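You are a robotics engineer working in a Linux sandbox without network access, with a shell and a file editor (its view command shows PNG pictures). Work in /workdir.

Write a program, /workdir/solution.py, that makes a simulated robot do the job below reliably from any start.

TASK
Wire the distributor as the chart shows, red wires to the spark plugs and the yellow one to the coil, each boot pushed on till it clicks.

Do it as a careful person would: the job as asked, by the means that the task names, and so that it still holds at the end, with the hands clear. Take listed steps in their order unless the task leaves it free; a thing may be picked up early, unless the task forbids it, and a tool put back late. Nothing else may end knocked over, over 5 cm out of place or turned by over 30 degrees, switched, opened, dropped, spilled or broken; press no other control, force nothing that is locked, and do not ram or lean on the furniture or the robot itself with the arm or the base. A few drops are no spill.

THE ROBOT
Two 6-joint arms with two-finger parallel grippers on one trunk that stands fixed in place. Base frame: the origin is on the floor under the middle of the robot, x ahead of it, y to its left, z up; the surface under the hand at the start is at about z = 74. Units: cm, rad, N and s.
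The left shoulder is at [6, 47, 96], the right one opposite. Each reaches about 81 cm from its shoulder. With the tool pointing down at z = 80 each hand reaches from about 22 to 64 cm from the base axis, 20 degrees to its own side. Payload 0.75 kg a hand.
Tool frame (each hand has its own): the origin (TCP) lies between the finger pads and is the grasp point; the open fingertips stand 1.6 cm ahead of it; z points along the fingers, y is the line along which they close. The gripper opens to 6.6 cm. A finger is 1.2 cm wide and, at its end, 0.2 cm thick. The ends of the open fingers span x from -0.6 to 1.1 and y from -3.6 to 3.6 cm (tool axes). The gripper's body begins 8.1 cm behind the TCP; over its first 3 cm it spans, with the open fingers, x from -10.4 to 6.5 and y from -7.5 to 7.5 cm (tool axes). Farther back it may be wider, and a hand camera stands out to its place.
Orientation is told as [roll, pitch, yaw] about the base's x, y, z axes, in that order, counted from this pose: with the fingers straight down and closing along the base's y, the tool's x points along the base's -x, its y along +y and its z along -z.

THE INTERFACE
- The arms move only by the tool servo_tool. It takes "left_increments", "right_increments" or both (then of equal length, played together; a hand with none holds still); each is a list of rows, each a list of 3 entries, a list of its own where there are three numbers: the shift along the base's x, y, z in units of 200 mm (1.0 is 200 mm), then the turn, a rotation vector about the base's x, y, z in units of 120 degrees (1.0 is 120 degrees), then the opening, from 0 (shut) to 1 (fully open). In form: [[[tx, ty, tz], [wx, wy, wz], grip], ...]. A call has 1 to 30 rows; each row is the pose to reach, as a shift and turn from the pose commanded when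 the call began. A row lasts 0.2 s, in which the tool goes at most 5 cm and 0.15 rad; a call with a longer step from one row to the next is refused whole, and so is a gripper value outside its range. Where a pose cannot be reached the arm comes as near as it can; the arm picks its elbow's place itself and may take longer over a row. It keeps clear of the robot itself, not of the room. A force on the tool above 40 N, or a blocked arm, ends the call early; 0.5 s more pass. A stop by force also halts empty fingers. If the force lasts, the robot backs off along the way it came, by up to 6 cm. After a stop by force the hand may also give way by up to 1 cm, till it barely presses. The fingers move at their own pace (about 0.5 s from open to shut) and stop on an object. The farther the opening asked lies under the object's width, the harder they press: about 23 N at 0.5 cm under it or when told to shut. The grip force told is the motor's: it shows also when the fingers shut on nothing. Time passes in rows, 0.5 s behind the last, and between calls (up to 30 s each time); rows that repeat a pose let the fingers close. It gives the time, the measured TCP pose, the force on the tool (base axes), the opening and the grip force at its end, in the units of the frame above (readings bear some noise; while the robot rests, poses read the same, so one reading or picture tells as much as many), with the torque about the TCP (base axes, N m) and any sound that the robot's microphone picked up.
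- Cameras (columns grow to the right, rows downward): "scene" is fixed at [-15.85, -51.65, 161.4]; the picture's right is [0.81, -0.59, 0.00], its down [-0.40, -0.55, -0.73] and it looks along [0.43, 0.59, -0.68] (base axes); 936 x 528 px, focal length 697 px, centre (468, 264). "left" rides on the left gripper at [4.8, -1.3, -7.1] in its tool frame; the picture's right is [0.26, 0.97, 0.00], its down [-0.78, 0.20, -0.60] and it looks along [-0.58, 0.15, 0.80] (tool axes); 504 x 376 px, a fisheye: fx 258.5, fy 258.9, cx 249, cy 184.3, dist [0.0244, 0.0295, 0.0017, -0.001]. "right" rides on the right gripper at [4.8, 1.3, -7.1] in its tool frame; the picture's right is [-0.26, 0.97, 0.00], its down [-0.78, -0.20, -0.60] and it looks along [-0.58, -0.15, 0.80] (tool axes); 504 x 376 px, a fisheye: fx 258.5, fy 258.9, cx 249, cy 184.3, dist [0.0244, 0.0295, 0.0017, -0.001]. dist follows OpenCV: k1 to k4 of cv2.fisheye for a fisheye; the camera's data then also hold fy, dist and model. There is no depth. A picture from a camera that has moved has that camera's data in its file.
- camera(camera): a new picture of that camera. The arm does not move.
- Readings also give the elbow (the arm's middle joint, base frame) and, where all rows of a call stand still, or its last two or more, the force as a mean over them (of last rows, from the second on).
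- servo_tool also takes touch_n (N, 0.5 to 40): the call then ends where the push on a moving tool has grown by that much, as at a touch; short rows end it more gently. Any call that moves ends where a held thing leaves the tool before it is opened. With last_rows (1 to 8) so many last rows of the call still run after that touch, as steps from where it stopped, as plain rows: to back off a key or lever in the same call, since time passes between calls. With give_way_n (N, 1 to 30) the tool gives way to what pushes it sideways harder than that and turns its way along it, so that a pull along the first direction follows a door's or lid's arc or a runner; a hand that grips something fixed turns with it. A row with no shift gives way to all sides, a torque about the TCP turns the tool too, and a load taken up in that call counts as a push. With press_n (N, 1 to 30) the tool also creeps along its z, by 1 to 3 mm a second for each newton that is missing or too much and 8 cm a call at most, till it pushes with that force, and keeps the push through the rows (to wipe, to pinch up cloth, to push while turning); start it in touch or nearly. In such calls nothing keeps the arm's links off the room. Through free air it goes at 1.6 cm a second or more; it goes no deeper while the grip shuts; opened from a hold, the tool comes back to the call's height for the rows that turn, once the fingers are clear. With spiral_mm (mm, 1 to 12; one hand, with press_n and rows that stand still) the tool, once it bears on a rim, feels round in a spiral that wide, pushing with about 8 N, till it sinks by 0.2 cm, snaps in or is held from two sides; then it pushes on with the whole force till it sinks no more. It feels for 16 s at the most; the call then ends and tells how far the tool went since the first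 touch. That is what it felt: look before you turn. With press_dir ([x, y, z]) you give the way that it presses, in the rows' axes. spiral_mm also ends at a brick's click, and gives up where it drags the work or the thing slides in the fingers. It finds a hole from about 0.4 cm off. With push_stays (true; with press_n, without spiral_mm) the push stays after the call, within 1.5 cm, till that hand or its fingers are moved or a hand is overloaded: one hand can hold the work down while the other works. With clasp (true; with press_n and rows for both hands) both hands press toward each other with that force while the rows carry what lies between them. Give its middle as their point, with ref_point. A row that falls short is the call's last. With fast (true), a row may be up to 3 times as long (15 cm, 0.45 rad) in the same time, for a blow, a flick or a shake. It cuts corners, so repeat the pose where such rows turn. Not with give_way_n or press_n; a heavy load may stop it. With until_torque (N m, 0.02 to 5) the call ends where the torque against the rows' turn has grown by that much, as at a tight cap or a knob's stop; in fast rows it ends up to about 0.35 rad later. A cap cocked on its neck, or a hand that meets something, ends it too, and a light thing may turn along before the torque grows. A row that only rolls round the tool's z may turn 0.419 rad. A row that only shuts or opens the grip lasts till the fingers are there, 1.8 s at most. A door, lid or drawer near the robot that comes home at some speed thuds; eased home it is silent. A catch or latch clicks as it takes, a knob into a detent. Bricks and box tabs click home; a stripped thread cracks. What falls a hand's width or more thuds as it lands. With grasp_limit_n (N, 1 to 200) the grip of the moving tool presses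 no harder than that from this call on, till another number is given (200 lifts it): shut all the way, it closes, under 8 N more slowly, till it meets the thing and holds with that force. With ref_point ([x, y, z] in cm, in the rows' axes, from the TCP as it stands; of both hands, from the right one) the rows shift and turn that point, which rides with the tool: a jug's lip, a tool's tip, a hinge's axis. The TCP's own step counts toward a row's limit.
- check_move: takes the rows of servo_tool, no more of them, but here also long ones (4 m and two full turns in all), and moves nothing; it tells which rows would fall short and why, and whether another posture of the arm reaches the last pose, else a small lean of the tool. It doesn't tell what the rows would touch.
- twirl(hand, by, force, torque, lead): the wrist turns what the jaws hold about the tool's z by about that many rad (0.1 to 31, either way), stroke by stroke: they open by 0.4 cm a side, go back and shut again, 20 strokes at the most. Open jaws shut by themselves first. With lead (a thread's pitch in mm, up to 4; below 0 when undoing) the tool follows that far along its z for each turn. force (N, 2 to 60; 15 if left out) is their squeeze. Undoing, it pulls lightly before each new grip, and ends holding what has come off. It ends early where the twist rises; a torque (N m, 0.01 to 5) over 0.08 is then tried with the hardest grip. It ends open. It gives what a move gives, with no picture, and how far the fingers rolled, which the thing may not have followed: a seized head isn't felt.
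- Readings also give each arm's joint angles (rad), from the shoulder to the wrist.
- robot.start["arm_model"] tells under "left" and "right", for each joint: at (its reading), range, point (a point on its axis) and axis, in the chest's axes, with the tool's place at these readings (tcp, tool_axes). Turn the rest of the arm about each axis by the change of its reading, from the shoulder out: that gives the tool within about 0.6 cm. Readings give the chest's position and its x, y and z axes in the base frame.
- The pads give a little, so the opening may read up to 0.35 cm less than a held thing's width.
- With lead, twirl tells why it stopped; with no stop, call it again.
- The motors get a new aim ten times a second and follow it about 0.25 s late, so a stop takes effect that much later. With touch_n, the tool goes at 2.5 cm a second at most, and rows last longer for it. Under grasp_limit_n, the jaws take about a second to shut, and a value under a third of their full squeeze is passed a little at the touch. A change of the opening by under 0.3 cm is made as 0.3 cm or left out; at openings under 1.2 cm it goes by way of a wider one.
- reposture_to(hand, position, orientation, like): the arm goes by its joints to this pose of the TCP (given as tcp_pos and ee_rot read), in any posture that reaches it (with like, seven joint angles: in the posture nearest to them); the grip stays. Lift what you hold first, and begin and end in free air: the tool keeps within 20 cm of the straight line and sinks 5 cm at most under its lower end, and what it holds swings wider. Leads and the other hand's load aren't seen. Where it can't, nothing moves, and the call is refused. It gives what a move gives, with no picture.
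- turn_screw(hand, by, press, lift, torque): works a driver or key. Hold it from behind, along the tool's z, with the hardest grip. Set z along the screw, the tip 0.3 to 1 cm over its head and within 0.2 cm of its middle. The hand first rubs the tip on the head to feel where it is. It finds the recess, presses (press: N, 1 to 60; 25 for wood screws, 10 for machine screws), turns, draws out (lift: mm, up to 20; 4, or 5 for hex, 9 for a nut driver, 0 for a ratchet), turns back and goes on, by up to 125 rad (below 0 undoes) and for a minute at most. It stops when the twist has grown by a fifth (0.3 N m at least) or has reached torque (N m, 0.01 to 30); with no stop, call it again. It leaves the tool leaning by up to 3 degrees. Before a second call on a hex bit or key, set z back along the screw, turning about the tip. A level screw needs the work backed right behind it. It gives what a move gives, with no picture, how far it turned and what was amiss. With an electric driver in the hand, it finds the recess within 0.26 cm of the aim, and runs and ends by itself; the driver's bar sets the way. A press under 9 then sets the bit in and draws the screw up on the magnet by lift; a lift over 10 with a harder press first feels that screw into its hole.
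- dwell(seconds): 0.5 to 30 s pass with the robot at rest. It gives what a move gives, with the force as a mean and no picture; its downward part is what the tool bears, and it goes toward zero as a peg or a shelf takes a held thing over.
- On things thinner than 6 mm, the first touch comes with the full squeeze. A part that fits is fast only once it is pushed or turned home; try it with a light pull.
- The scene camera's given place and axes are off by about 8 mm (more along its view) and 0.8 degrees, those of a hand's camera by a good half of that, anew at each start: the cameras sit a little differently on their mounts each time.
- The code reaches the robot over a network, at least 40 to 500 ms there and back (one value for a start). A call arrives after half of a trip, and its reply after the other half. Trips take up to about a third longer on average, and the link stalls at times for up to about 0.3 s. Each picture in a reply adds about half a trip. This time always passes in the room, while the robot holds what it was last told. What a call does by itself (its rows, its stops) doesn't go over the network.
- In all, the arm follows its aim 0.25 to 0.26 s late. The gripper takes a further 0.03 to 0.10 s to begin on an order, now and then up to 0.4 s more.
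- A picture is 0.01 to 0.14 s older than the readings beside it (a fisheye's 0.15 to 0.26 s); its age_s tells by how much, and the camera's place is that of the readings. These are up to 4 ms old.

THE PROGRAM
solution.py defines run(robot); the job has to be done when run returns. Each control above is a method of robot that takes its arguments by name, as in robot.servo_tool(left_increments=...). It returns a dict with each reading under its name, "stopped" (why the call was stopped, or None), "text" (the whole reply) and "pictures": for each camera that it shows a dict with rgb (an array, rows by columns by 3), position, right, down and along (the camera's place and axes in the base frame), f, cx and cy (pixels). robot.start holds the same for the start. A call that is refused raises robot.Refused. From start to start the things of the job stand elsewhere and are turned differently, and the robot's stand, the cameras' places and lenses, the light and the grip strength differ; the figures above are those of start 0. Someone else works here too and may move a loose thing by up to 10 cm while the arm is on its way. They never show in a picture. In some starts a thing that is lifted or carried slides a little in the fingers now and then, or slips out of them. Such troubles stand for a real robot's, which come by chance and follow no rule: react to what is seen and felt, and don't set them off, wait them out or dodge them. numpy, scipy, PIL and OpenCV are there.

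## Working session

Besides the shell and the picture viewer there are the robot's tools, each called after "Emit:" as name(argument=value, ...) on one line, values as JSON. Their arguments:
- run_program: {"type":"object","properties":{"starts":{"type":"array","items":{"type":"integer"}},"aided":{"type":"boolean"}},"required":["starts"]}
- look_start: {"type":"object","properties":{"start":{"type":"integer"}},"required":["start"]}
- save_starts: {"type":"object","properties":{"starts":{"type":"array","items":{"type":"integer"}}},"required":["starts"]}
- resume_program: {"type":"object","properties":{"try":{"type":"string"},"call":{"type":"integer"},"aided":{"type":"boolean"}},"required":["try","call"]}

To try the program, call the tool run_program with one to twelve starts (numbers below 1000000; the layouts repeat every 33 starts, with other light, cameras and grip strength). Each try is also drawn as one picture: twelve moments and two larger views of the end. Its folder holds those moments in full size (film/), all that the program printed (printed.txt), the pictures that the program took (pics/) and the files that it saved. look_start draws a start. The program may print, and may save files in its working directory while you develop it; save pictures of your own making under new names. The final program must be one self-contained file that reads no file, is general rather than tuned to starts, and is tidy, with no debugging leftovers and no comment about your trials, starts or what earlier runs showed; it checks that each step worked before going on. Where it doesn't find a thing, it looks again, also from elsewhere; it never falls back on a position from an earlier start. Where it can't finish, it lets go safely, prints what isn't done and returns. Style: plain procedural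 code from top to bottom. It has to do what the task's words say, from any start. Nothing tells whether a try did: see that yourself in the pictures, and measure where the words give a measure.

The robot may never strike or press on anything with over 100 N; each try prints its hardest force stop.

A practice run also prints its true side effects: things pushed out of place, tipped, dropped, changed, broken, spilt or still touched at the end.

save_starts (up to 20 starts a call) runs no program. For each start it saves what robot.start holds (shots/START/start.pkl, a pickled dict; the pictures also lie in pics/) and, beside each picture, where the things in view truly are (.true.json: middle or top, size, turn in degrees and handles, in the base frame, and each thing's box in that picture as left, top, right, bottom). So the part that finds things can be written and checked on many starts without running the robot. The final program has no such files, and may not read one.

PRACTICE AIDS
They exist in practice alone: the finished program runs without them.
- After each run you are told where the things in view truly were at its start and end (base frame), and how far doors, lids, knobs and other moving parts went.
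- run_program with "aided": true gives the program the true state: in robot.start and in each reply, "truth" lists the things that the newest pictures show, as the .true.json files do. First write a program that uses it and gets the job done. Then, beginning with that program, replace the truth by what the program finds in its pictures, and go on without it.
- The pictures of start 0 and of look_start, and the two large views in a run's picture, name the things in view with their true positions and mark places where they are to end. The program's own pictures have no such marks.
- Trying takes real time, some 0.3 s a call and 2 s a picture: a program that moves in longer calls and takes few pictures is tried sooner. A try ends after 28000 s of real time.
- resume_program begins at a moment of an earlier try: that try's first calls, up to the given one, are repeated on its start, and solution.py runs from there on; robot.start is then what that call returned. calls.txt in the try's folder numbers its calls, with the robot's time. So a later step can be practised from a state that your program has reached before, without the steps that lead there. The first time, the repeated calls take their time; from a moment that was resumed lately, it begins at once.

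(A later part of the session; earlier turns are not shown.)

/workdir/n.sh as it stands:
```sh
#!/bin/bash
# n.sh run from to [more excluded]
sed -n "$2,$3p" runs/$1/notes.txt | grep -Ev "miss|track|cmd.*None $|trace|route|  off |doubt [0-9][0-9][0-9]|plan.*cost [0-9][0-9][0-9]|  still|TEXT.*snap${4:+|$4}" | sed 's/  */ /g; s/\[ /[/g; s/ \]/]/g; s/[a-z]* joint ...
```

```bash
cd /workdir && cat src/p5.py src/p6.py
```

```text
# ------------------------------------------------------------------ planning

SPINS = np.radians(np.arange(0, 360, 10))
READY_WIDTH, HOLD_WIDTH, RELEASE_WIDTH = 3.4, 1.6, 2.9
GRIP_SPOT = 1.45  # from the boot's mouth
SQUEEZES = [(0, 0), (0, -0.45), (0, 0.45), (-0.24, 0), (0.24, 0), (-0.47, 0), (0.47, 0)]  # skew and offset
STANDOFF = 6.0
GOOD_ENOUGH, OUT_OF_QUESTION = 13, 45


def backed(T, distance):
    return T @ shift([0, 0, -distance])


def strain(joints):
    """The cost of working near a joint's limit, or with the elbow or wrist nearly straight."""
    return (150 * np.maximum(0.1 - joint_room(joints), 0) + 6 * np.maximum(0.85 - joints[..., 2], 0)
            + 6 * np.maximum(0.45 - joints[..., 4], 0))


def seat_costs(job, hand, held, step):
    """The cost of seating held boots, and the joint angles, for each spin about the post."""
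    post = step["post"]
    tools = post_pose(job, post) @ pose(about(2, SPINS), 0 * UP) @ invert(held)[..., None, :, :]
    joints, balls = joints_for(job, hand, shift(4 * UP) @ tools), hand_balls(hand, RELEASE_WIDTH)
    gap = clearance(job, np.stack([tools, backed(tools, 2)]), balls, solids(job, post)).min(0)
    gap = np.minimum(gap, clearance(job, tools, hand_balls(hand, HOLD_WIDTH)[12:], solids(job, post)))
    cost = strain(joints) + strain(joints_for(job, hand, tools))
    cost += 4 * np.maximum(0.4 - clearance(job, tools, balls, cables(job, post)), 0) ** 2
    return cost + 3 * np.maximum(1.2 - gap, 0) ** 2 + 60 * np.maximum(0.25 - gap, 0), joints


def twist_costs(job, hand, step, start, end):
    """The cost of carrying a second end between joint angles: it should neither twist its cable nor cross it."""
    path = start[..., None, :] + np.linspace(0, 1, 6)[:, None] * (end - start)[..., None, :]
    across = np.unwrap(heading_of(forward(job[hand], path)[..., :3, 1])) - job["values"][3]
    hangs = job["seated"][step["other"]]
    swing = wrap(heading_of(np.subtract(POSTS[step["post"]], POSTS[step["other"]])) - hangs)
    turn, first = across[..., -1] - across[..., 0], wrap(across[..., 0] + np.pi / 2 - hangs)
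    off_rear = np.maximum(np.abs(first), np.abs(first + turn - swing))
    return ((turn - 2 * swing) / 1.2) ** 2 + 10 * np.maximum(off_rear - 2.1, 0)


def resting_pose(boot):
    return boot_pose(*np.split((laid_down(boot)[0] if boot["lies"] else boot)["state"], 2), boot["bow"])


def misgivings(job, boot, step):
    """The cost of taking a boot for a step; it is high if it may be none, or belong to another wire."""
    middle, axis = np.split(boot["state"], 2)
    cost = 100 * max(0.85 - boot["fit"], 0) + 15 * sum(length(middle - point) < 3 for point in job["shunned"])
    if step["other"] not in job["seated"]:
        half_done = any(colour == step["colour"] and (tower in job["seated"]) != (end in job["seated"])
                        for colour, tower, end, _ in WIRES)
        out = SIDE[step["side"]] * (middle[1] - job["values"][1])
        return cost + 0.1 * abs(out) + 20 * (out < 0) + (not boot["lies"]) * (100 if half_done else 12)
    reach = middle_of(post_pose(job, step["other"])) - middle
    cost += 10 * max(length(reach) - 29 - 1.5 * np.sqrt(boot["doubt"][2, 2]), 0) + 100 * boot["lies"]
    return cost + 3 * max(TABLE + 5 - middle[2], 0) + 6 * (1 - unit(reach[:2]) @ unit(axis[:2]))


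def hold(slant, depth, skew, aside):
    """A boot between the fingers: at a slant to them, near their tips, out of square and off centre.

    A boot that is gripped out of square slides toward its mouth, so the grip begins nearer to that.
    """
    spot = np.stack(np.broadcast_arrays(0.2, aside, depth), -1)
    return pose(about(1, slant + np.pi) @ about(0, skew), spot) @ shift(np.outer(2.3 * skew ** 2 - GRIP_SPOT, UP))


def sequel_costs(job, hand, step, held, joints):
    """The cost of what follows each grasp: seating the boot with its cable on the right side."""
    seating, there = seat_costs(job, hand, held, step)
    start, end = joints[..., None, :], there[:, None, None]
    if step["other"] in job["seated"]:
        cable = twist_costs(job, hand, step, start, end)
    else:
        cable = step["hang"][np.add.outer(*2 * [range(len(SPINS))]) % len(SPINS)]
    return (seating[:, None, None] + cable + 0.3 * length(end - start)).min(-1)


def plan_grasp(job, hand, boot, step):
    """The best grasp of a boot for a step: its cost, and the boot's pose in the hand before and after gripping.

    A step without a post only moves the boot away from the engine.
    """
    slants = [40, 47, 55, 63] if step["post"] else [55, 70, 85, 100]
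    slant, depth = grid(np.radians(slants), [0.3, 0.7, 1.02]).T[..., None]
    skew, aside = np.transpose(SQUEEZES if boot["lies"] else SQUEEZES[:1])
    spins = pose(about(2, SPINS), 0 * UP)
    before, after = (hold(slant, depth, k * skew, k * aside)[:, :, None] @ spins for k in (1, 0))
    tools = resting_pose(boot) @ invert(before)
    sunk = shift(boot["lies"] * (job["values"][2] + BOOT_RADIUS - middle_of(resting_pose(boot))[2]) * UP)
    joints = joints_for(job, hand, backed(tools, STANDOFF))
    cost = strain(joints) + strain(joints_for(job, hand, tools)) + 0.1 * length(joints - job[hand]["joints"])
    cost += (depth + 3 * np.abs(slant - 0.85) + 6 * np.abs(skew) + 8 * np.abs(aside))[..., None]
    if step["post"]:
        cost += sequel_costs(job, hand, step, after[:, 0, 0], joints)
    else:
        cost += 20 + 10 * max(abs(boot["state"][1] - job["values"][1]) - 25, 0) + 100 * (not boot["lies"])
    if step["other"] not in job["seated"]:
        cost += 30 * np.maximum(-before[..., 2, 0] - 0.3, 0) * (not boot["lies"])
    for failed in job["failed"]:
        alike = np.einsum("...ij,ij", tools[..., :3, :3], failed[:3, :3]) > 2.85
        cost += (length(tools[..., :3, 3] - failed[:3, 3]) < 2.5) * (2 + 6 * alike)
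    fair = cost <= max(OUT_OF_QUESTION, cost.min())
    tools, cost = tools[fair], cost[fair]
    gap = clearance(job, sunk @ np.stack([tools, backed(tools, 3)]), hand_balls(hand, READY_WIDTH), solids(job)).min(0)
    cost += 2 * np.maximum(1.1 - gap, 0) + 80 * np.maximum(0.4 - gap, 0)
    way_in, arches = np.stack([tools, backed(tools, STANDOFF)]), cables(job, step["other"])
    cost += 3 * np.maximum(0.5 - clearance(job, way_in, hand_balls(hand, FULL_WIDTH), arches).min(0), 0) ** 2
    cost += 4 * np.maximum(1 - clearance(job, tools, hand_balls(hand, FULL_WIDTH)[:12], solids(job)), 0)
    if boot["lies"]:
        tips = place(invert(boot["view"]["pose"]) @ tools, grid([-0.5, 0.2, 0.9], [-2.1, -1.6, 1.6, 2.1], [1.4]))
        pixels = project(boot["view"], tips)
        cost += 12 * sum(sample(coverage(boot["view"], colour), pixels).mean(-1) for colour in ("red", "yellow"))
    best = cost.argmin()
    k = np.argwhere(fair)[best]; "fit" in boot and note("  plan", hand, boot["state"], "cost %.1f slant %.0f depth %.1f skew %.0f aside %.1f roll %d gap %.2f" % (cost[best], np.degrees(slant[k[0], 0]), depth[k[0], 0], np.degrees(skew[k[1]]), aside[k[1]], k[2] * 10, gap[best]))  # dev
    return cost[best], before[fair][best], after[fair][best]


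def hands_for(point):
    return [hand for hand in HANDS if SIDE[hand] * point[1] > -20]


def hang_costs(job, step):
    """For each spin of a first end, the cost of what follows: the wire should hang clear, and be easy to finish."""
    post, other, costs = step["post"], step["other"], []
    across = heading_of(np.subtract(POSTS[other], POSTS[post]))
    for spin in SPINS[::2]:
        cable = dangling(post_pose(job, post) @ pose(about(2, spin), 0 * UP))
        local = place(invert(engine_pose(job["values"])), cable)
        gaps = np.minimum(prism_distance(local, solids(job, post) + cables(job)),
                          prism_distance(cable - TABLE * UP, ROBOT_STAND))
        cost = 3 * np.maximum([1, 2, 2, 2, 4] - gaps, 0).sum() + wrap(across - spin) ** 2
        if cost < OUT_OF_QUESTION:
            boot = {"state": np.r_[cable[-1], 0.87 * UP - 0.5 * level(spin)], "lies": False, "bow": -UP}
            supposed = dict(job, seated={**job["seated"], post: spin}, failed=[])
            second = dict(step, post=other, other=post)
            cost += min(plan_grasp(supposed, hand, boot, second)[0] for hand in hands_for(cable[-1]))
        costs.append(min(cost, OUT_OF_QUESTION))
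    weights = np.exp(-0.5 * (wrap(SPINS[:, None] - SPINS[::2]) / 0.3) ** 2)
    return weights @ costs / weights.sum(1)


# ------------------------------------------------------------------- actions

def rest_pose(hand):
    return pose(tool_axes(0, 0.2), [33, 47 * SIDE[hand], 108])


def park(job, hand):
    if length(tool_pose(job, hand)[:3, 3] - rest_pose(hand)[:3, 3]) > 5:
        travel(job, hand, rest_pose(hand))


def make_room(job, hand):
    park(job, "left" if hand == "right" else "right")


def look_at(job, hand, target, distance, heading, pitch):
    """Looks at a place from as near to the given direction as the arm allows."""
    turn, lean, farther = grid(np.arange(-1.5, 1.6, 0.25), np.arange(0, 1.2, 0.15), [-4, 0, 5, 10]).T
    tools = gazing(job, hand, target, distance + farther, heading + turn, lean)
    cost = strain(joints_for(job, hand, tools)) + 2 * np.abs(turn) + 3 * np.abs(lean - pitch) + 0.2 * np.abs(farther)
    cost += 5 * np.maximum(4 - clearance(job, tools, hand_balls(hand, FULL_WIDTH), solids(job) + cables(job)), 0)
    sights = target + np.linspace(0.1, 0.8, 8)[:, None] * (place(tools, job[hand]["mount"][None, :3, 3]) - target)
    cost += 2 * np.maximum(3 - prism_distance(sights - TABLE * UP, ROBOT_STAND), 0).max(-1)
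    make_room(job, hand)
    if cost.min() < OUT_OF_QUESTION:
        travel(job, hand, tools[cost.argmin()])
    return look(job, hand)


def set_grip(job, hand, width):
    command(job, hand, [job[hand]["aim"]] * 2, width / FULL_WIDTH)


def holding(job, hand):
    return job[hand]["grip"] == 0 and 1.25 < job[hand]["width"] < 2.1


def let_go(job, hand):
    set_grip(job, hand, RELEASE_WIDTH)
    slide(job, hand, backed(tool_pose(job, hand), STANDOFF), 0.6)


def free_boots(job, view, colour):
    """The boots in a view that are on no post, each as the list of what it may be."""
    eye = view["pose"][:3, 3]
    taken = np.array([post_pose(job, post)[:3, 3] + z * UP for post in job["seated"] for z in (1, 2.5, 4, 5.5)])
    taken = taken.reshape(-1, 3) - eye

    def free(boot):
        offset = boot["state"][:3] - eye
        in_line = length(np.cross(taken, unit(offset))) < 1.4
        as_far = np.abs(np.log(length(taken) / length(offset))) < (0.25 if boot["fit"] > 0.85 else 0.55)
        return not np.any(in_line & as_far)

    return [fits for fits in sightings(job, view, colour) if fits[0]["fit"] > 0.62 and free(fits[0])]


def settled(fits, hanging):
    """Settles on what a blob is: whether it lies or hangs, and the side to which its cable will fall."""
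    flat = min(fits, key=lambda s: laid_down(s)[1])
    lying, surprise = laid_down(flat)
    if surprise > 12 or (hanging and flat["state"][2] > TABLE + 3):
        return dict(max(fits, key=lambda s: s["fit"] + 0.3 * s["state"][5]), lies=False, bow=-UP)
    aside = np.cross(UP, lying["state"][3:])
    side = np.sign((trace_cable(lying, 12)[-1] - lying["state"][:3]) @ aside)
    return dict(flat, lies=True, bow=side * aside - 0.32 * UP)


def see_again(job, hand, boot):
    """Looks at a boot anew; returns it (or None), and whether it is where it was."""
    blobs = free_boots(job, look(job, hand), boot["colour"])
    matches = [merged(s, boot) for fits in blobs for s in fits]
    if matches and min(surprise for _, surprise in matches) < 25:
        again, surprise = min(matches, key=lambda match: match[1] - 20 * match[0]["fit"])
        note("  again", again["state"], "surprise %.1f fit %.2f lying %.1f" % (surprise, again["fit"], laid_down(again)[1]), true_near(again["state"][:3]))  # dev
        if boot["lies"] == (laid_down(again)[1] < 12):
            return dict(again, bow=boot["bow"], lies=boot["lies"]), True
        return settled([again], False), False
    near = [fits for fits in blobs if length(fits[0]["state"][:3] - boot["state"][:3]) < 3.5]
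    note("  moved?", [(s["state"], round(x)) for s, x in matches], true_near(boot["state"][:3]))  # dev
    if not near:
        return None, False
    again = settled(near[0], not boot["lies"])
    same = again["lies"] == boot["lies"] and again["state"][3:] @ boot["state"][3:] > 0.9
    return dict(again, bow=boot["bow"]) if same else again, False


def boot_in_hand(job, hand, colour, held, known=True):
    """Measures how the boot sits between the fingers; returns that pose and how well it fits.

    A known pose is given up only for one that suits the picture clearly better.
    """
    view = look(job, hand)
    to_camera = invert(camera_mount(job, hand, job["values"]))
    tool = view["pose"] @ to_camera
    best = fit_boot(view, colour, to_camera @ held, 0.015, 0.04) if known else None
    grip, to_beat = shift((held @ [0, 0, GRIP_SPOT, 1])[:3]), max(best["fit"] + 0.2, 0.7) if best else 0
    note("  still", best and round(best["fit"], 2))  # dev
    for pivot, slip in ((0, 0), (0.35, 0), (-0.35, 0), (0, 0.9), (0, -0.9), (0.7, 0), (-0.7, 0)):
        if best and best["fit"] > 0.78:
            break
        guess = grip @ nudge([0, pivot, 0, 0, 0, 0]) @ invert(grip) @ held @ shift(slip * UP)
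        boot = fit_boot(view, colour, to_camera @ guess, 0.15, 0.4)
        score = boot["fit"] - 0.25 * known * length(boot["state"][3:] - (tool @ held)[:3, 2]) if boot else 0
        if score > to_beat:
            best, to_beat = boot, score + 0.05
    if best is None:
        note("  held: not seen")  # dev
        return held, 0
    held = invert(tool) @ boot_pose(best["state"][:3], best["state"][3:], (tool @ held)[:3, 0])
    note("  held mouth", held[:3, 3], "axis", held[:3, 2], "fit %.2f w %.2f" % (best["fit"], job[hand]["width"]), "world", best["state"], true_near(best["state"][:3]))  # dev
    return held, best["fit"]


def grip_boot(job, hand, colour, held):
    """Shuts the fingers; returns the boot's pose in them if they hold its thick part, else None."""
    set_grip(job, hand, 0)
    if not holding(job, hand):
        return None
    held, fit = boot_in_hand(job, hand, colour, held, known=False)
    along = (0.2 - held[0, 3]) / held[0, 2]
    return held if fit > 0 and 0.5 < along < 2.7 and (held @ [0, 0, along, 1])[2] < 1.5 else None


def note_hang(job, boot, step):
    """Notes the direction in which a second end truly hangs from its post."""
    if step["other"] in job["seated"]:
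        job["seated"][step["other"]] = heading_of(invert(post_pose(job, step["other"])) @ [*boot["state"][:3], 1])


def pick(job, hand, boot, step):
    """Homes in on a boot and grips it; returns its pose in the hand, or None."""
    make_room(job, hand)
    spot, steady, closer = boot["state"][:3], False, 0
    for turn in range(10):
        if not steady or turn == 1:
            if closer:
                slide(job, hand, backed(tool_pose(job, hand), STANDOFF), 0.6)
            note_hang(job, boot, step)
            cost, before, after = plan_grasp(job, hand, boot, step)
            closer = 0
        goal = resting_pose(boot) @ invert(before)
        off = nudge_of(invert(tool_pose(job, hand)) @ goal)
        note("  off", off)  # dev
        if cost > OUT_OF_QUESTION:
            break
        if closer and length(off[:3]) < 0.15 and length(off[3:] / [0.35, 0.3, 0.15]) < 0.7 + 0.3 * closer:
            held = grip_boot(job, hand, boot["colour"], after)
            if held is not None:
                return held
            break
        if turn and length(off[:3]) < 0.35 and length(off[3:5]) < 2.5 and off[5] < STANDOFF + 3:
            if not closer:
                set_grip(job, hand, READY_WIDTH)
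            closer += 1
            arrived = slide(job, hand, goal, 0.5)
        else:
            closer, arrived = 0, travel(job, hand, backed(goal, STANDOFF))
        again, steady = see_again(job, hand, boot)
        if not closer and (again is None or misgivings(job, again, step) > 50):
            job["shunned"].append(spot)
            break
        if not arrived:
            break
        boot, steady = again or boot, steady or again is None
    job["failed"].append(goal)
    if closer:
        let_go(job, hand)
    return None


def pull_off(job, hand, step, before, after):
    """Grips the boot on a step's post and pulls it off; returns its pose in the hand, or None."""
    def grasp(distance):
        return backed(post_pose(job, post) @ pose(about(2, job["seated"][post]), 0 * UP) @ invert(before), distance)

    post = step["post"]
    make_room(job, hand)
    job["failed"].append(grasp(0))
    if not travel(job, hand, grasp(STANDOFF)):
        return None
    set_grip(job, hand, READY_WIDTH)
    arrived = all(look(job, hand) and slide(job, hand, grasp(distance), 0.5) for distance in (STANDOFF, 3, 0, 0))
    held = grip_boot(job, hand, step["colour"], after) if arrived else None
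    if held is not None:
        slide(job, hand, shift(5 * UP) @ tool_pose(job, hand), 0.3)
        if job["pops"]:
            job["pops"] -= 1
            del job["seated"][post]
            held = boot_in_hand(job, hand, step["colour"], held, known=False)[0]
            if holding(job, hand):
                return held
    let_go(job, hand)
    return None


def pull_clear(job, hand):
    """Lays a boot that was just gripped down again, a little farther from the engine."""
    here = tool_pose(job, hand)
    out = 4 * np.sign(here[1, 3] - job["values"][1])
    for y, z in ((0.3 * out, 1.5), (out, 1.5), (out, 0.1)):
        slide(job, hand, shift([0, y, z]) @ here, 0.5)


def push_home(job, hand):
    """Pushes straight down in steps of some newtons, and eases off; returns whether it clicked."""
    arm = job[hand]
    here = tool_pose(job, hand)[:3, 3]  # dev
    step = -3 * levers(arm, arm["joints"], 0) / STIFFNESS
    for _ in range(10):
        reply = command(job, hand, [arm["aim"] + step])
        clicked = "snap" in reply["text"] or "click" in reply["text"]
        note("   push", tool_pose(job, hand)[:3, 3] - here, reply[hand + "_contact_force"], true_near(here))  # dev
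        if clicked or not reply["played"] or reply[hand + "_contact_force"][2] > 31:
            break
    command(job, hand, np.linspace(arm["aim"], arm["joints"] - slack(arm, arm["joints"]).mean(0), 5)[1:])
    return clicked


def stand_upright(job, hand, held, step, spin):
    """Raises a first end beside the engine, and leans it to the side to which its cable is to swing."""
    x, y, z, lean = grid([0, 6, -5], SIDE[hand] * np.array([30, 36, 23, 16]), [16, 22, 12], [0.55, 0.3]).T
    spots = np.c_[x, y, z] + np.multiply(POSTS[step["post"]], [1, 0, 1])
    boots = engine_pose(job["values"]) @ pose(about(2, spin) @ about(1, lean), spots)
    tools = boots @ invert(held)
    cost = strain(joints_for(job, hand, tools)) + snag(job, boots) - 10 * lean
    cost += 0.05 * np.abs(x) + 0.3 * np.abs(np.abs(y) - 32) + 0.1 * np.abs(z - 16)
    cost += 3 * np.maximum(3 - clearance(job, tools, hand_balls(hand, HOLD_WIDTH), solids(job) + cables(job)), 0)
    k = cost.argmin(); note("  upright", x[k], y[k], z[k], lean[k], "cost %.1f snag %.1f" % (cost[k], snag(job, boots)[k]))  # dev
    if travel(job, hand, tools[cost.argmin()], held):
        listen(job, job["robot"].dwell(seconds=1.5))


def seat(job, hand, held, step):
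    """Carries a held boot to its post and pushes it on; returns whether it clicked."""
    post, anchored, origin = step["post"], step["other"] in job["seated"], job[hand]["joints"]
    planned, spin, pushes, height, bias = None, None, 0, np.inf, np.zeros(3)

    def over(height):
        return post_pose(job, post) @ pose(about(2, spin), bias + height * UP) @ invert(held)

    def on_post(held):
        return shift(-bias) @ invert(post_pose(job, post)) @ tool_pose(job, hand) @ held

    for _ in range(24):
        if planned is None or (height > 2.1 and length(nudge_of(invert(planned) @ held) * [3, 3, 0, 1, 1, 1]) > 0.7):
            cost, joints = seat_costs(job, hand, held, step)
            cost += twist_costs(job, hand, step, origin, joints) if anchored else step["hang"]
            cost += 0.3 * length(joints - job[hand]["joints"])
            note("  seat", post, "spin %.0f cost %.1f" % (np.degrees(SPINS[cost.argmin()]), cost.min()), joints[cost.argmin()], "cable %.1f" % (twist_costs(job, hand, step, origin, joints) if anchored else step["hang"])[cost.argmin()])  # dev
            if cost.min() > OUT_OF_QUESTION:
                return False
            if spin is None and not anchored:
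                stand_upright(job, hand, held, step, SPINS[cost.argmin()])
                look(job, "scene")  # dev
            spin, planned, height = SPINS[cost.argmin()], held, 4.2
            if holding(job, hand) and not travel(job, hand, over(height), held, step["other"]):
                if length(tool_pose(job, hand)[:3, 3] - over(height)[:3, 3]) > 3:
                    return False
        if not holding(job, hand) or job["pops"]:
            return False
        seen, fit = boot_in_hand(job, hand, step["colour"], held)
        if fit > 0.5:
            held = seen
        boot = on_post(held)
        aside, height, lean = length(boot[:2, 3]), boot[2, 3], length(boot[:2, 2])
        note("  over", boot[:3, 3], "lean", boot[:2, 2])  # dev
        if aside > 4:
            planned = None
            continue
        if height < 1.7 and aside < 0.25 and lean < 0.25:
            slide(job, hand, over(0.4), 0.3)
            if push_home(job, hand):
                job["seated"][post] = spin
                boot_in_hand(job, hand, step["colour"], held)  # dev
                return True
            pushes, planned = pushes + 1, None
            seen, fit = boot_in_hand(job, hand, step["colour"], held)
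            mouth = on_post(seen)[:3, 3]
            if fit > 0.6 and mouth[2] < 1.1 and length(mouth[:2]) < 0.5:
                bias = bias + 0.7 * mouth * [1, 1, 0]
            note("  stuck", mouth, "bias", bias)  # dev
            goal = shift(3.2 * UP) @ tool_pose(job, hand)
        elif height < 2.0:
            goal = shift((2.6 - height) * UP) @ tool_pose(job, hand)
        elif aside > 0.7 or lean > 0.17:
            goal = over(3.4)
        else:
            goal = over(1.2 if height < 3 and aside < 0.2 else 2.5)
        height += goal[2, 3] - tool_pose(job, hand)[2, 3]
        slide(job, hand, goal, 0.4)
        if pushes == 3:
            break
    return False
```

```bash
cd /workdir && cat src/p7.py; cat dev/hooks.py; cat build.py
```

```text
# ----------------------------------------------------------------------- job

MOST_TRIES = 18
CALIBRATION_VIEWS = np.radians([(-15, 52, -30), (-90, 58, 90), (-45, 45, 120), (-90, 45, -60), (-120, 45, 120)])


def on_engine(job, x, y, z):
    return (engine_pose(job["values"]) @ [x, y, z, 1])[:3]


def find_engine(job):
    """Looks with the scene camera, then with the hands from high up, till the engine is found."""
    for camera, y in (("scene", 0), ("left", 12), ("right", 0), ("left", 0), ("right", 12)):
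        if camera in HANDS:
            lookout = gazing(job, camera, np.array([42, y, 80]), 38, -0.5 * SIDE[camera], 0.3)
            follow(job, camera, inverse(job[camera], lookout))
        view = view_of(job, camera, job["robot"].camera(camera=camera)["pictures"][camera])
        search_engine(job, view)
        found = calibrate(job, view)
        note("engine", camera, found, job["values"][:4]); record(job, dict(view, pose=camera_pose(job, view, job["values"])))  # dev
        if camera in HANDS:
            follow(job, camera, inverse(job[camera], rest_pose(camera)))
        if found:
            return True
    return False


def calibrate_arm(job, hand):
    make_room(job, hand)
    for angles in CALIBRATION_VIEWS * [SIDE[hand], 1, SIDE[hand]]:
        T = gazing(job, hand, on_engine(job, 5, 0, 8), 26, *angles)
        gap = clearance(job, T, hand_balls(hand, FULL_WIDTH), solids(job))
        if joint_room(joints_for(job, hand, T)) > 0 and gap > 2.5:
            travel(job, hand, T)
            look(job, hand)


def lookouts(job, step):
    """Places to look for a boot, the likeliest first, each with a heading and a pitch for the camera."""
    places = []
    if step["other"] in job["seated"]:
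        for turn in job["seated"][step["other"]] + np.array([0, 0.6, -0.6, 1.2, -1.2, 2, -2, 3]):
            x, y, _ = POSTS[step["other"]] + HANG * level(turn)
            places.append((on_engine(job, x, y, 6), turn + np.pi, 0.55))
    else:
        for y in SIDE[step["side"]] * np.array([21, 35, -21, -35]):
            places.append((on_engine(job, 4, y, 0), -np.sign(y) * np.pi / 2, 0.15))
    places[:0] = [(np.r_[point[:2], TABLE + 5], 0, 0.15) for point in job["lost"]]
    return places + [(on_engine(job, x, 0, 6), 0, 0.15) for x in (-8, 8, 24)]


def choose_boot(job, steps):
    """Looks round for the boot to take next; returns the hand, the boot and the step for it, or None."""
    second = steps[0]["other"] in job["seated"]
    best, lowest = None, 25 if second else OUT_OF_QUESTION
    steps = steps if second else [*steps, dict(steps[0], post=None)]
    for tried, (target, heading, pitch) in enumerate(lookouts(job, steps[0])):
        looker = "left" if target[1] > 3 else "right"
        for fits in free_boots(job, look_at(job, looker, target, 32, heading, pitch), steps[0]["colour"]):
            boot, supposed = settled(fits, second), dict(job, seated=dict(job["seated"]))
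            doubt = misgivings(job, boot, steps[0])
            note("  option", boot["state"], "doubt %.1f" % doubt, "fit %.2f" % boot["fit"], "bow", boot["bow"], true_near(boot["state"][:3]))  # dev
            note_hang(supposed, boot, steps[0])
            if doubt < 10:
                note_hang(job, boot, steps[0])
            for hand, step in product(hands_for(boot["state"]), steps):
                if doubt < lowest:
                    cost = doubt + plan_grasp(supposed, hand, boot, step)[0] + 2 * (hand != looker)
                    if cost < lowest:
                        best, lowest = (hand, boot, step), cost
        if lowest < GOOD_ENOUGH + 16 * tried and best:
            break
    return best


def put_on(job, hand, held, step):
    """Seats a held boot, or else takes it back to where it was; then lets go."""
    origin = tool_pose(job, hand)
    seated = seat(job, hand, held, step)
    if not seated and holding(job, hand):
        job["failed"].append(origin)
        travel(job, hand, shift(0.6 * UP) @ origin, held, step["other"])
    job["lost"] = [] if holding(job, hand) else [tool_pose(job, hand)[:3, 3]]
    let_go(job, hand)
    note("=== result", step["post"], seated, "lost" * len(job["lost"]))  # dev
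    look(job, "scene")  # dev


def fit_end(job, steps):
    """One attempt to find, pick and seat a boot; returns whether a boot was found."""
    note("=== step", [step["post"] for step in steps], "call", CALLS[0])  # dev
    choice = choose_boot(job, steps)
    if choice is None:
        return False
    hand, boot, step = choice
    held = pick(job, hand, boot, step)
    if held is not None and step["post"]:
        put_on(job, hand, held, step)
    elif held is not None:
        pull_clear(job, hand)
        let_go(job, hand)
        note("=== result aside True")  # dev
        look(job, "scene")  # dev
    return True


def rehang(job, step):
    """Takes a wire's first end off again and seats it turned, so that its second end hangs within reach."""
    post, hangs = step["other"], job["seated"][step["other"]]
    note("=== step rehang", [post], "call", CALLS[0])  # dev
    bare = dict(job, seated={name: spin for name, spin in job["seated"].items() if name != post})
    step = dict(step, post=post, other=step["post"])
    step["hang"] = hang_costs(bare, step) + 6 * np.maximum(1 - np.abs(wrap(SPINS - hangs)) / 0.6, 0)
    boot = {"state": np.r_[middle_of(post_pose(job, post)), UP], "lies": False, "bow": level(hangs + job["values"][3])}
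    plans = {hand: plan_grasp(bare, hand, boot, step) for hand in hands_for(boot["state"])}
    hand = min(plans, key=lambda hand: plans[hand][0] + 8 * (hand != step["side"]))
    note("  plan", hand, "cost %.1f" % plans[hand][0])  # dev
    held = pull_off(job, hand, step, *plans[hand][1:]) if plans[hand][0] < OUT_OF_QUESTION else None
    if held is not None:
        job["failed"], job["shunned"] = [], []
        put_on(job, hand, held, step)


def boot_shows(job, view, post, colour):
    """The share of a seated boot's silhouette that has its colour, or None if it is out of sight."""
    eye = invert(post_pose(job, post)) @ view["pose"]
    points = grid([-0.55, 0, 0.55], [0.6, 1.2, 1.8, 2.4]) @ [unit(np.cross(UP, eye[:3, 3])), UP]
    pixels, offsets = project(view, place(invert(eye), points)), points - eye[:3, 3]
    own, other = (sample(coverage(view, c), pixels) for c in (colour, "yellow" if colour == "red" else "red"))
    clear = cast(ENGINE, eye[:3, 3] + POSTS[post], unit(offsets))[0] > length(offsets) - 1
    clear &= inside(view, pixels, 8) & ((other < 0.8) | (own > 0.8))
    return np.mean(own[clear] > (0.8 if colour == "red" else 0.4)) if view["tracked"] and clear.sum() > 5 else None


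def check_boots(job):
    """Looks at the engine from both sides, and forgets the boots that are off their posts."""
    views = [look_at(job, hand, on_engine(job, 5, 0, 13), 26, -0.8 * SIDE[hand], 0.75) for hand in HANDS]
    shares = {}
    for colour, *ends, _ in WIRES:
        for post in set(ends) & set(job["seated"]):
            seen = [boot_shows(job, view, post, colour) for view in views]
            shares[post] = min([share for share in seen if share is not None], default=0.85)
    note("=== check", job["pops"], {k: round(float(v), 2) for k, v in shares.items()})  # dev
    for rank, post in enumerate(sorted(shares, key=shares.get)):
        if shares[post] < (0.9 if rank < job["pops"] else 0.2):
            del job["seated"][post]
    job["pops"] = 0


def ends_on(job, wire):
    return sum(post in job["seated"] for post in wire[1:3])


def next_steps(job, wire):
    """The ways to go on with a wire: its second end, or either end first."""
    colour, tower, end, side = wire
    steps = [{"colour": colour, "post": post, "other": other, "side": side}
             for post, other in ((tower, end), (end, tower)) if post not in job["seated"]]
    if len(steps) == 1:
        return steps
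    hangs = np.array([hang_costs(job, step) for step in steps])
    return [dict(step, hang=hang) for step, hang in zip(steps, hangs - hangs.min())]


def wire_up(job):
    """Fits one end after the other, always finishing a wire before beginning the next."""
    tries, stage = dict.fromkeys(WIRES, 0), None
    while True:
        wires = [wire for wire in WIRES if ends_on(job, wire) < 2 and tries[wire] < MOST_TRIES]
        if not wires:
            return
        wire = max(wires, key=lambda wire: ends_on(job, wire))
        if stage != (wire, set(job["seated"])):
            stage, steps = (wire, set(job["seated"])), next_steps(job, wire)
            job["failed"], job["shunned"], job["lost"] = [], [], []
        found = fit_end(job, steps)
        tries[wire] += 1 if found else 3
        if job["pops"] or len(job["seated"]) == len(POSTS) or (not found and ends_on(job, wire)):
            check_boots(job)
        stuck = stage == (wire, set(job["seated"])) and (not found or len(job["failed"]) > 2)
        if stuck and ends_on(job, wire) and tries[wire] < MOST_TRIES:
            rehang(job, steps[0])


def run(robot):
    job = new_job(robot)
    try:
        for hand in HANDS:
            follow(job, hand, inverse(job[hand], rest_pose(hand)), 1.0)
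        if find_engine(job):
            for hand in HANDS:
                calibrate_arm(job, hand)
            wire_up(job)
            for hand in HANDS:
                park(job, hand)
        else:
            print("The engine was not found.")
    except robot.Refused as refusal:
        print("A move was refused:", refusal)
        for hand in HANDS:
            set_grip(job, hand, FULL_WIDTH)
    for post in POSTS:
        if post not in job["seated"]:
            print("Not done: no boot on the", post)
import pickle,time
np.set_printoptions(precision=2,suppress=True,linewidth=190)
LOG=[]; TRUTH=[None]
NOTES=open('notes.txt','w',buffering=1)
def note(*a): print(*a,file=NOTES)
def record(job,view):
    LOG.append({k:x for k,x in view.items() if k not in('smooth','look','red','yellow','rgb','fingers')}|{'png':cv2.imencode('.png',view['rgb'])[1],'truth':TRUTH[0],'values':job['values'].copy(),'doubt':job['doubt'].astype(np.float32),'seated':dict(job['seated']),'width':{h:job[h]['width'] for h in HANDS},'call':CALLS[0],'aim':{h:job[h]['aim'] for h in HANDS},'mount':{h:job[h]['mount'] for h in HANDS},'shoulder':{h:job[h]['shoulder'] for h in HANDS}})
CALLS=[0]
class Spy:
    def __init__(s,rb): s.rb=rb; s.start=rb.start; s.Refused=rb.Refused; TRUTH[0]=rb.start.get('truth')
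    def __getattr__(s,n):
        def f(**k):
            r=getattr(s.rb,n)(**k); CALLS[0]+=1
            if 'truth' in r: TRUTH[0]=r['truth']
            if r.get('stopped') or 'heard' in r.get('text','') or 'reach' in r.get('text',''): note('   TEXT',CALLS[0],' | '.join(l for l in r['text'].splitlines() if not l.startswith(('left_','right_','chest','t:'))))
            return r
        return f
def wrapped(fn):
    def run(robot):
        t=time.process_time()
        try: fn(Spy(robot))
        finally:
            pickle.dump(LOG,open('log.pkl','wb')); note('cpu',time.process_time()-t,'calls',CALLS[0])
    return run
if 'run' in globals(): run=wrapped(run)
def true_near(p):
    T=TRUTH[0]
    if not T: return ''
    B=[t for t in (T['things'] if isinstance(T,dict) else T) if 'boot' in t['name'] and 'booster' not in t['name']]
    if not B: return ''
    t=min(B,key=lambda t:length(np.array(t['centre'])-p)); return 'TRUE %s y%d t%d'%(t['centre'],t['yaw'],t['tilt'])
import sys,glob,re
# build.py dev [extra files] | final
mode=sys.argv[1]
src=''.join(open(f).read() for f in sorted(glob.glob('/workdir/src/p[0-9].py')))
if mode=='final':
    src=''.join(l for l in src.splitlines(True) if not l.rstrip().endswith('# dev'))
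else:
    src+='\n'+open('/workdir/dev/hooks.py').read()+''.join(open(f).read() for f in sys.argv[2:])
open('/workdir/solution.py','w').write(src); compile(src,'solution.py','exec')
```

```bash
cd /workdir && ./n.sh 025_start27 690 960 | head -150; ls runs/025_start27 | head
```

```text
 push [-0.01 0.04 -0.15] [-0.9, 0.0, 8.8] TRUE [47.7, 14.0, 86.2] y-26 t1
 push [0.01 0.02 -0.29] [4.9, -2.1, 11.2] TRUE [47.7, 14.0, 86.1] y-26 t1
 push [-0.01 0.03 -0.34] [7.1, -4.1, 13.9] TRUE [47.7, 14.0, 86.0] y-26 t1
 push [-0.02 0.04 -0.39] [3.3, -3.8, 14.8] TRUE [47.7, 14.0, 86.0] y-26 t1
 push [-0.01 0.02 -0.45] [5.8, -3.5, 18.6] TRUE [47.7, 14.0, 85.9] y-26 t1
 cmd left 1 t 623.5 F [8.1, -5.9, 18.9] w 1.64 None snap
 push [-0.01 0.04 -0.87] [8.1, -5.9, 18.9] TRUE [47.7, 14.0, 85.5] y-24 t0
 held mouth [1.14 0.06 1.36] axis [-0.64 0.01 -0.77] fit 0.85 w 1.64 world [47.47 13.86 85.41 0.01 0.02 1.] TRUE [47.7, 14.0, 85.5] y-24 t0
=== result plug 2 True 
=== step ['tower 1', 'plug 1'] call 279
 option [56.49 45.04 74.51 -0.97 0.11 0.23] doubt 3.5 fit 0.95  TRUE [56.4, 45.2, 74.9] y-103 t90
 plan left [56.49 45.04 74.51 -0.97 0.11 0.23] cost 90.1 slant 63 depth 1.0 skew 14 roll 270 gap -0.08
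 plan left [56.49 45.04 74.51 -0.97 0.11 0.23] cost 9.3 slant 47 depth 1.0 skew -14 roll 290 gap 0.42
 again [56.08 45.09 74.71 -0.96 0.23 0.02] surprise 2.9 fit 0.92 lying 0.3 TRUE [56.4, 45.2, 74.9] y-103 t90
 plan left [56.08 45.09 74.71 -0.96 0.23 0.02] cost 8.8 slant 47 depth 1.0 skew -14 roll 290 gap 0.42
 again [56.15 45.09 74.8 -0.96 0.24 0.06] surprise 0.8 fit 0.97 lying 0.6 TRUE [56.4, 45.2, 74.9] y-103 t90
 held mouth [1.25 0.03 2.08] axis [-0.73 0.01 -0.69] fit 1.00 w 1.61 world [56.24 45.06 74.66 -0.89 0.45 0.01] TRUE [56.5, 45.2, 74.9] y-117 t91
 seat plug 1 spin 190 cost 3.9 [-0.21 0.49 1.63 -0.95 1.15 1.99] cable 1.0
 upright 0.0 30.0 16.0 0.55 cost -4.9 snag 0.0
 held mouth [1.23 0.03 2.11] axis [-0.72 0.01 -0.69] fit 0.88 w 1.61 world [47.3 21.97 89.69 0. 0. 1.] TRUE [47.5, 22.0, 89.7] y7 t1
 over [-0.05 0.02 4.15] lean [-0. 0.]
 held mouth [1.22 0.03 2.14] axis [-0.72 0.01 -0.69] fit 0.93 w 1.61 world [47.31 21.88 87.97 0.01 0. 1.] TRUE [47.6, 21.9, 88.0] y7 t1
 over [-0.05 -0.08 2.42] lean [0.01 0.]
 held mouth [1.21 0.04 2.17] axis [-0.72 0.01 -0.69] fit 0.93 w 1.61 world [47.4 21.88 86.79 -0. 0. 1.] TRUE [47.6, 21.9, 86.8] y7 t2
 over [0.08 -0.08 1.28] lean [-0. 0.]
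 push [-0. 0.02 -0.15] [2.6, 0.1, 10.0] TRUE [47.7, 22.0, 86.2] y7 t1
 push [-0.01 0.02 -0.27] [4.7, -1.0, 11.2] TRUE [47.7, 22.0, 86.1] y7 t1
 push [-0.01 0.04 -0.36] [0.1, -0.3, 13.4] TRUE [47.7, 22.0, 86.0] y7 t1
 push [-0.01 0.04 -0.41] [5.7, 0.4, 16.8] TRUE [47.7, 22.0, 85.9] y7 t1
 cmd left 1 t 696.8 F [10.7, -2.6, 14.8] w 1.61 None snap
 push [0. 0.04 -0.84] [10.7, -2.6, 14.8] TRUE [47.7, 22.0, 85.5] y8 t1
 held mouth [1.2 0.05 2.19] axis [-0.72 0. -0.7] fit 0.92 w 1.61 world [47.43 21.93 85.46 0. 0.01 1.] TRUE [47.7, 22.0, 85.5] y8 t1
=== result plug 1 True 
=== step ['tower 1'] call 311
 option [57.47 4.12 86.4 -0.17 0.92 0.34] doubt 0.3 fit 0.95  TRUE [57.0, 3.1, 87.3] y43 t55
 option [62.64 1.31 80.31 -0.33 0.58 0.74] doubt 14.1 fit 0.71  TRUE [57.0, 3.1, 87.3] y43 t55
 option [45.64 -11.79 81.1 0.34 0.68 -0.65] doubt 47.4 fit 0.68  TRUE [47.8, -2.0, 85.5] y174 t3
=== check 0 {'plug 3': 1.0, 'tower 3': 0.86, 'plug 4': 1.0, 'tower 4': 0.75, 'coil': 1.0, 'centre tower': 1.0, 'tower 2': 1.0, 'plug 2': 1.0, 'plug 1': 0.62}
=== step rehang ['plug 1'] call 339
 plan left cost 10.0
 held mouth [1.25 0.03 2.16] axis [-0.63 0.01 -0.78] fit 0.89 w 1.61 world [47.42 21.98 85.48 -0.02 0.01 1.] TRUE [47.7, 22.0, 85.5] y7 t0
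 TEXT 353  heard: pop
 held mouth [1.22 0.04 2.2] axis [-0.61 0. -0.79] fit 0.95 w 1.61 world [47.43 22.04 90.26 -0.04 0.01 1.] TRUE [47.7, 22.0, 90.3] y8 t0
 seat plug 1 spin 180 cost 5.4 [-0.28 0.67 1.23 -0.64 1.52 2.1] cable 2.7
 upright 0.0 30.0 16.0 0.55 cost -4.9 snag 0.0
 held mouth [1.24 0.03 2.2] axis [-0.61 0.01 -0.79] fit 0.89 w 1.61 world [47.31 22.08 89.69 0.01 -0. 1.] TRUE [47.6, 22.1, 89.8] y-111 t3
 over [-0.03 0.12 4.15] lean [0.01 -0.01]
 held mouth [1.23 0.03 2.21] axis [-0.61 0.01 -0.79] fit 0.93 w 1.61 world [47.3 22.03 87.98 0. -0. 1.] TRUE [47.6, 22.0, 88.0] y-111 t3
 over [-0. 0.06 2.47] lean [0. -0.]
 held mouth [1.24 0.03 2.21] axis [-0.62 0.01 -0.79] fit 0.93 w 1.59 world [47.4 21.98 86.75 0. -0. 1.] TRUE [47.7, 22.0, 86.8] y-111 t3
 over [0.12 0.01 1.25] lean [0. -0.]
 push [-0.02 0.01 -0.2] [8.1, -0.5, 10.1] TRUE [47.6, 21.9, 86.1] y-111 t3
 push [-0.02 0.02 -0.25] [-0.1, 2.4, 11.3] TRUE [47.6, 22.0, 86.0] y-111 t2
 push [-0.03 0.03 -0.29] [-1.2, 3.6, 13.6] TRUE [47.6, 22.0, 86.0] y-111 t2
 push [-0.01 0.01 -0.37] [-2.9, 3.7, 15.4] TRUE [47.6, 22.0, 85.9] y-110 t2
 cmd left 1 t 839.1 F [1.2, 2.4, 16.6] w 1.59 None snap
 push [-0.01 0.04 -0.77] [1.2, 2.4, 16.6] TRUE [47.7, 22.0, 85.5] y-110 t2
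 held mouth [1.23 0.04 2.22] axis [-0.61 0.01 -0.79] fit 0.98 w 1.59 world [47.4 21.96 85.49 0.01 0.01 1.] TRUE [47.7, 22.0, 85.5] y-110 t2
=== result plug 1 True 
=== step ['tower 1'] call 375
 option [30.23 14.24 84.93 0.38 0.03 0.92] doubt 0.4 fit 0.96  TRUE [30.4, 14.0, 85.1] y-24 t50
 plan left [30.23 14.24 84.93 0.38 0.03 0.92] cost 1.5 slant 47 depth 0.7 roll 20 gap 1.16
 plan right [30.23 14.24 84.93 0.38 0.03 0.92] cost 3.4 slant 55 depth 1.0 roll 340 gap 0.45
 plan left [30.23 14.24 84.93 0.38 0.03 0.92] cost 1.5 slant 47 depth 0.7 roll 20 gap 1.16
 moved? [(([30.43, 16.38, 90.62, 0.05, 0.21, 0.7]), 652), (([30.29, 16.37, 90.59, 0.08, 0.33, 0.99]), 671), (([28.45, 16.5 , 92.15, 0.37, 0.3 , 0.56]), 766), (([29.19, 16
=== step ['tower 1'] call 382
 option [29.55 13.85 85.72 0.17 0.06 0.98] doubt 15.0 fit 0.91  TRUE [30.4, 14.0, 85.1] y-24 t50
 plan left [29.55 13.85 85.72 0.17 0.06 0.98] cost 3.3 slant 55 depth 0.3 roll 50 gap 1.50
 plan right [29.55 13.85 85.72 0.17 0.06 0.98] cost 3.9 slant 47 depth 1.0 roll 350 gap 1.13
calls.txt
film
film.png
log.pkl
notes.txt
pics
printed.txt
solution.py
```

```bash
cd /workdir && W=260 ./n.sh 025_start27 960 1500 "push|over |held mouth" | head -90; sed -n 786,851p runs/025_start27/notes.txt | grep -v "miss\|cmd" | cut -c1-200 | head -50
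```

```text
 plan left [29.55 13.85 85.72 0.17 0.06 0.98] cost 3.5 slant 55 depth 0.3 roll 50 gap 1.50
 moved? [(([28.91, 17.31, 90.27, 0.69, 0.11, 0.13]), 696), (([29.67, 16.5 , 88.11, 0.34, -0.06, 0.01]), 581), (([28.77, 17.2 , 89.97, 0.68, 0.14, 0.24]), 662), (([28.98, 17.24, 89.51, 0.44, -0.15, -0.19]), 754)] TRUE [30.4, 14.0, 85.1] y-24 t50
=== step ['tower 1'] call 390
 option [29.85 13.98 85.47 0.21 0.08 0.97] doubt 30.0 fit 0.91  TRUE [30.4, 14.0, 85.1] y-24 t50
 option [29.99 14. 85.82 0.6 0.25 0.76] doubt 30.0 fit 0.96  TRUE [30.4, 14.0, 85.1] y-24 t50
 option [44.76 -11.44 84.06 0.53 0.56 -0.64] doubt 35.6 fit 0.77  TRUE [47.8, -2.0, 85.5] y174 t3
 option [45.74 -11.78 80.82 0.26 0.94 -0.2] doubt 52.6 fit 0.63  TRUE [47.8, -2.0, 85.5] y174 t3
=== check 0 {'plug 3': 1.0, 'tower 3': 0.86, 'plug 4': 1.0, 'tower 4': 0.75, 'coil': 1.0, 'centre tower': 1.0, 'tower 2': 1.0, 'plug 2': 1.0, 'plug 1': 0.62}
=== step rehang ['plug 1'] call 419
 plan left cost 4.3
 TEXT 433  heard: pop
 seat plug 1 spin 170 cost 3.0 [-0.22 0.39 1.89 -1.25 0.87 2.01] cable 2.7
 upright 0.0 30.0 16.0 0.55 cost -4.9 snag 0.0
 cmd left 1 t 1031.7 F [5.0, -4.5, 15.4] w 1.56 None snap
=== result plug 1 True 
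=== step ['tower 1'] call 455
 option [29.24 20.28 86.69 0.22 0.23 0.95] doubt 1.5 fit 0.96  TRUE [29.9, 20.1, 86.3] y-29 t53
 plan left [29.24 20.28 86.69 0.22 0.23 0.95] cost 1.6 slant 47 depth 0.3 roll 160 gap 5.29
 again [29.67 20.31 86.36 0.76 0.06 0.57] surprise 9.9 fit 0.86 lying 1444.7 TRUE [29.9, 20.1, 86.3] y-29 t53
 plan left [29.67 20.31 86.36 0.76 0.06 0.57] cost 1.3 slant 47 depth 0.3 roll 110 gap 1.61
 again [29.66 20.35 86.36 0.77 0.08 0.58] surprise 0.4 fit 0.92 lying 1467.9 TRUE [29.9, 20.1, 86.3] y-29 t53
 moved? [(([30.16, 18.21, 86.59, 0.75, 0.13, 0.56]), 82), (([30.04, 17.79, 86.48, 0.73, -0.07, 0.51]), 128), (([32.41, 21.83, 86.52, 0.47, -0.04, 0.89]), 344), (([32.25, 21.76, 86.51, 0.48, -0.11, 0.84]), 316)] TRUE [30.7, 17.5, 86.4] y-12 t53
 plan left [30.22 17.21 86.66 0.75 0.38 0.54] cost 1.2 slant 47 depth 0.3 roll 110 gap 2.70
 moved? [(([29.46, 20.49, 86.14, 0.8 , 0.15, 0.6]), 137), (([29.58, 20.75, 86.27, 0.75, -0.13, 0.5]), 174)] TRUE [29.6, 21.0, 86.1] y-35 t53
=== step ['tower 1'] call 469
 option [28.41 21.96 85.5 0.34 -0.21 0.92] doubt 15.9 fit 0.93  TRUE [29.0, 22.0, 85.1] y-41 t51
 plan left [28.41 21.96 85.5 0.34 -0.21 0.92] cost 1.6 slant 47 depth 0.3 roll 90 gap 4.23
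 option [48.01 15.38 92.83 0.24 0.71 0.67] doubt 11.6 fit 0.74  TRUE [47.7, 14.0, 85.5] y-24 t0
 plan left [48.01 15.38 92.83 0.24 0.71 0.67] cost 1.6 slant 47 depth 0.3 roll 0 gap 2.19
 plan left [48.01 15.38 92.83 0.24 0.71 0.67] cost 1.6 slant 47 depth 0.3 roll 0 gap 2.20
 moved? [(([40.9 , 16.16, 95.4 , 0.85, 0.06, 0.22]), 392), (([40.33, 15.91, 95.41, 0.79, 0.12, 0.08]), 441), (([43.33, 15.59, 93.9 , -0.4 , 0.23, 0.82]), 255), (([44.37, 15.21, 93.29, -0.61, 0.31, 0.83]), 259), (([41.82, 15.82, 94.85, 0.63, 0.02, 0.15]), 460),
=== step ['tower 1'] call 476
 option [28.6 22.03 85.28 0.44 -0.29 0.85] doubt 16.0 fit 0.97  TRUE [29.0, 22.0, 85.1] y-41 t51
 plan left [28.6 22.03 85.28 0.44 -0.29 0.85] cost 1.7 slant 47 depth 0.3 roll 80 gap 3.95
 moved? [(([33.42, 23.01, 81.09, 0.15, -0.32, 0.94]), 267), (([33.51, 22.93, 81.16, 0.1 , -0.46, 0.9]), 292)] TRUE [33.7, 19.8, 78.0] y-64 t34
=== step rehang ['plug 1'] call 490
 plan left cost 6.8
=== step ['tower 1'] call 498
 option [51.65 22.22 86.25 0.39 -0.89 0.23] doubt 23.8 fit 0.69  TRUE [47.7, 22.0, 85.5] y-146 t1
 plan left [51.65 22.22 86.25 0.39 -0.89 0.23] cost 82.5 slant 63 depth 1.0 roll 350 gap -0.07
 option [45.04 -11.08 83.63 0.4 0.9 -0.19] doubt 44.9 fit 0.65  TRUE [47.8, -2.0, 85.5] y174 t3
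 option [45.62 -11.55 81.2 0.25 0.94 -0.24] doubt 59.8 fit 0.53  TRUE [47.8, -2.0, 85.5] y174 t3
=== check 0 {'plug 3': 1.0, 'tower 3': 0.86, 'plug 4': 1.0, 'tower 4': 0.75, 'coil': 1.0, 'centre tower': 1.0, 'tower 2': 1.0, 'plug 2': 1.0, 'plug 1': 0.62}
=== step rehang ['plug 1'] call 528
 plan left cost 10.6
=== step ['tower 1'] call 539
 option [52.06 23.59 85.59 0.92 0.11 -0.37] doubt 18.3 fit 0.79  TRUE [47.8, 21.9, 85.6] y-152 t7
 option [44.89 -11.76 83.46 0.43 0.88 -0.18] doubt 54.6 fit 0.61  TRUE [47.8, -2.0, 85.5] y174 t3
 option [45.64 -11.65 81.04 0.26 0.93 -0.26] doubt 50.2 fit 0.64  TRUE [47.8, -2.0, 85.5] y174 t3
=== check 0 {'plug 3': 1.0, 'tower 3': 0.86, 'plug 4': 1.0, 'tower 4': 0.75, 'coil': 1.0, 'centre tower': 1.0, 'tower 2': 1.0, 'plug 2': 1.0, 'plug 1': 0.62}
cpu 90.122405286 calls 571
=== step ['tower 1'] call 311
  route [11  0  1] cost 100 cable lack 1.2
track left blur 1.8 [315] [440] chi2 0.2
  route [0 0 0] cost 31 cable lack 0.0
track left blur 2.0 [371] [696] chi2 0.2
  route [0 0 1] cost 60 cable lack 0.0
track left blur 1.9 [273] [388] chi2 0.1
  route [0 0 0] cost 32 cable lack 0.0
  route [0 0 1] cost 50 cable lack 0.0
track right blur 2.2 [401] [711] chi2 0.3
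  option [57.47  4.12 86.4  -0.17  0.92  0.34] doubt 0.3 fit 0.95 bow [-0. -0. -1.] TRUE [57.0, 3.1, 87.3] y43 t55
  plan left [57.47  4.12 86.4  -0.17  0.92  0.34] cost 116.7 slant 40 depth 1.0 skew 0 aside 0.0 roll 10 gap -0.84
  plan right [57.47  4.12 86.4  -0.17  0.92  0.34] cost 619.1 slant 47 depth 0.3 skew 0 aside 0.0 roll 330 gap -5.52
  route [0 0 1] cost 50 cable lack 0.0
  route [0 0 0] cost 22 cable lack 0.0
track left blur 1.6 [276] [433] chi2 0.1
track left blur 0.6 [278] [433] chi2 0.0
  route [0 0 1] cost 37 cable lack 0.0
track left blur 1.5 [140] [327] chi2 0.2
track left blur 0.6 [138] [327] chi2 0.0
  route [0 0 1] cost 75 cable lack 0.0
track left blur 1.9 [386] [741] chi2 0.2
  option [57.27 11.68 76.75  0.66 -0.6   0.46] doubt 140.6 fit 0.63 bow [ 0.57  1.05 -0.32] TRUE [47.7, 14.0, 85.5] y-24 t0
  route [0 0 1] cost 18 cable lack 0.0
track left blur 1.8 [338] [669] chi2 0.3
  option [62.64  1.31 80.31 -0.33  0.58  0.74] doubt 14.1 fit 0.71 bow [-0. -0. -1.] TRUE [57.0, 3.1, 87.3] y43 t55
  plan left [62.64  1.31 80.31 -0.33  0.58  0.74] cost 569.1 slant 40 depth 1.0 skew 0 aside 0.0 roll 170 gap -5.74
  plan right [62.64  1.31 80.31 -0.33  0.58  0.74] cost 431.8 slant 63 depth 1.0 skew 0 aside 0.0 roll 50 gap -4.12
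  route [0 4 1] cost 29 cable lack 0.0
track left blur 2.6 [166] [264] chi2 0.6
  option [ 45.64 -11.79  81.1    0.34   0.68  -0.65] doubt 47.4 fit 0.68 bow [-0. -0. -1.] TRUE [47.8, -2.0, 85.5] y174 t3
  route [5 0 1] cost 35 cable lack 0.1
track left blur 2.4 [361] [818] chi2 0.1
  route [0 0 0] cost 39 cable lack 0.0
  route [0 0 1] cost 62 cable lack 0.0
track right blur 2.2 [368] [762] chi2 0.4
=== check 0 {'plug 3': 1.0, 'tower 3': 0.86, 'plug 4': 1.0, 'tower 4': 0.75, 'coil': 1.0, 'centre tower': 1.0, 'tower 2': 1.0, 'plug 2': 1.0, 'plug 1': 0.62}
```

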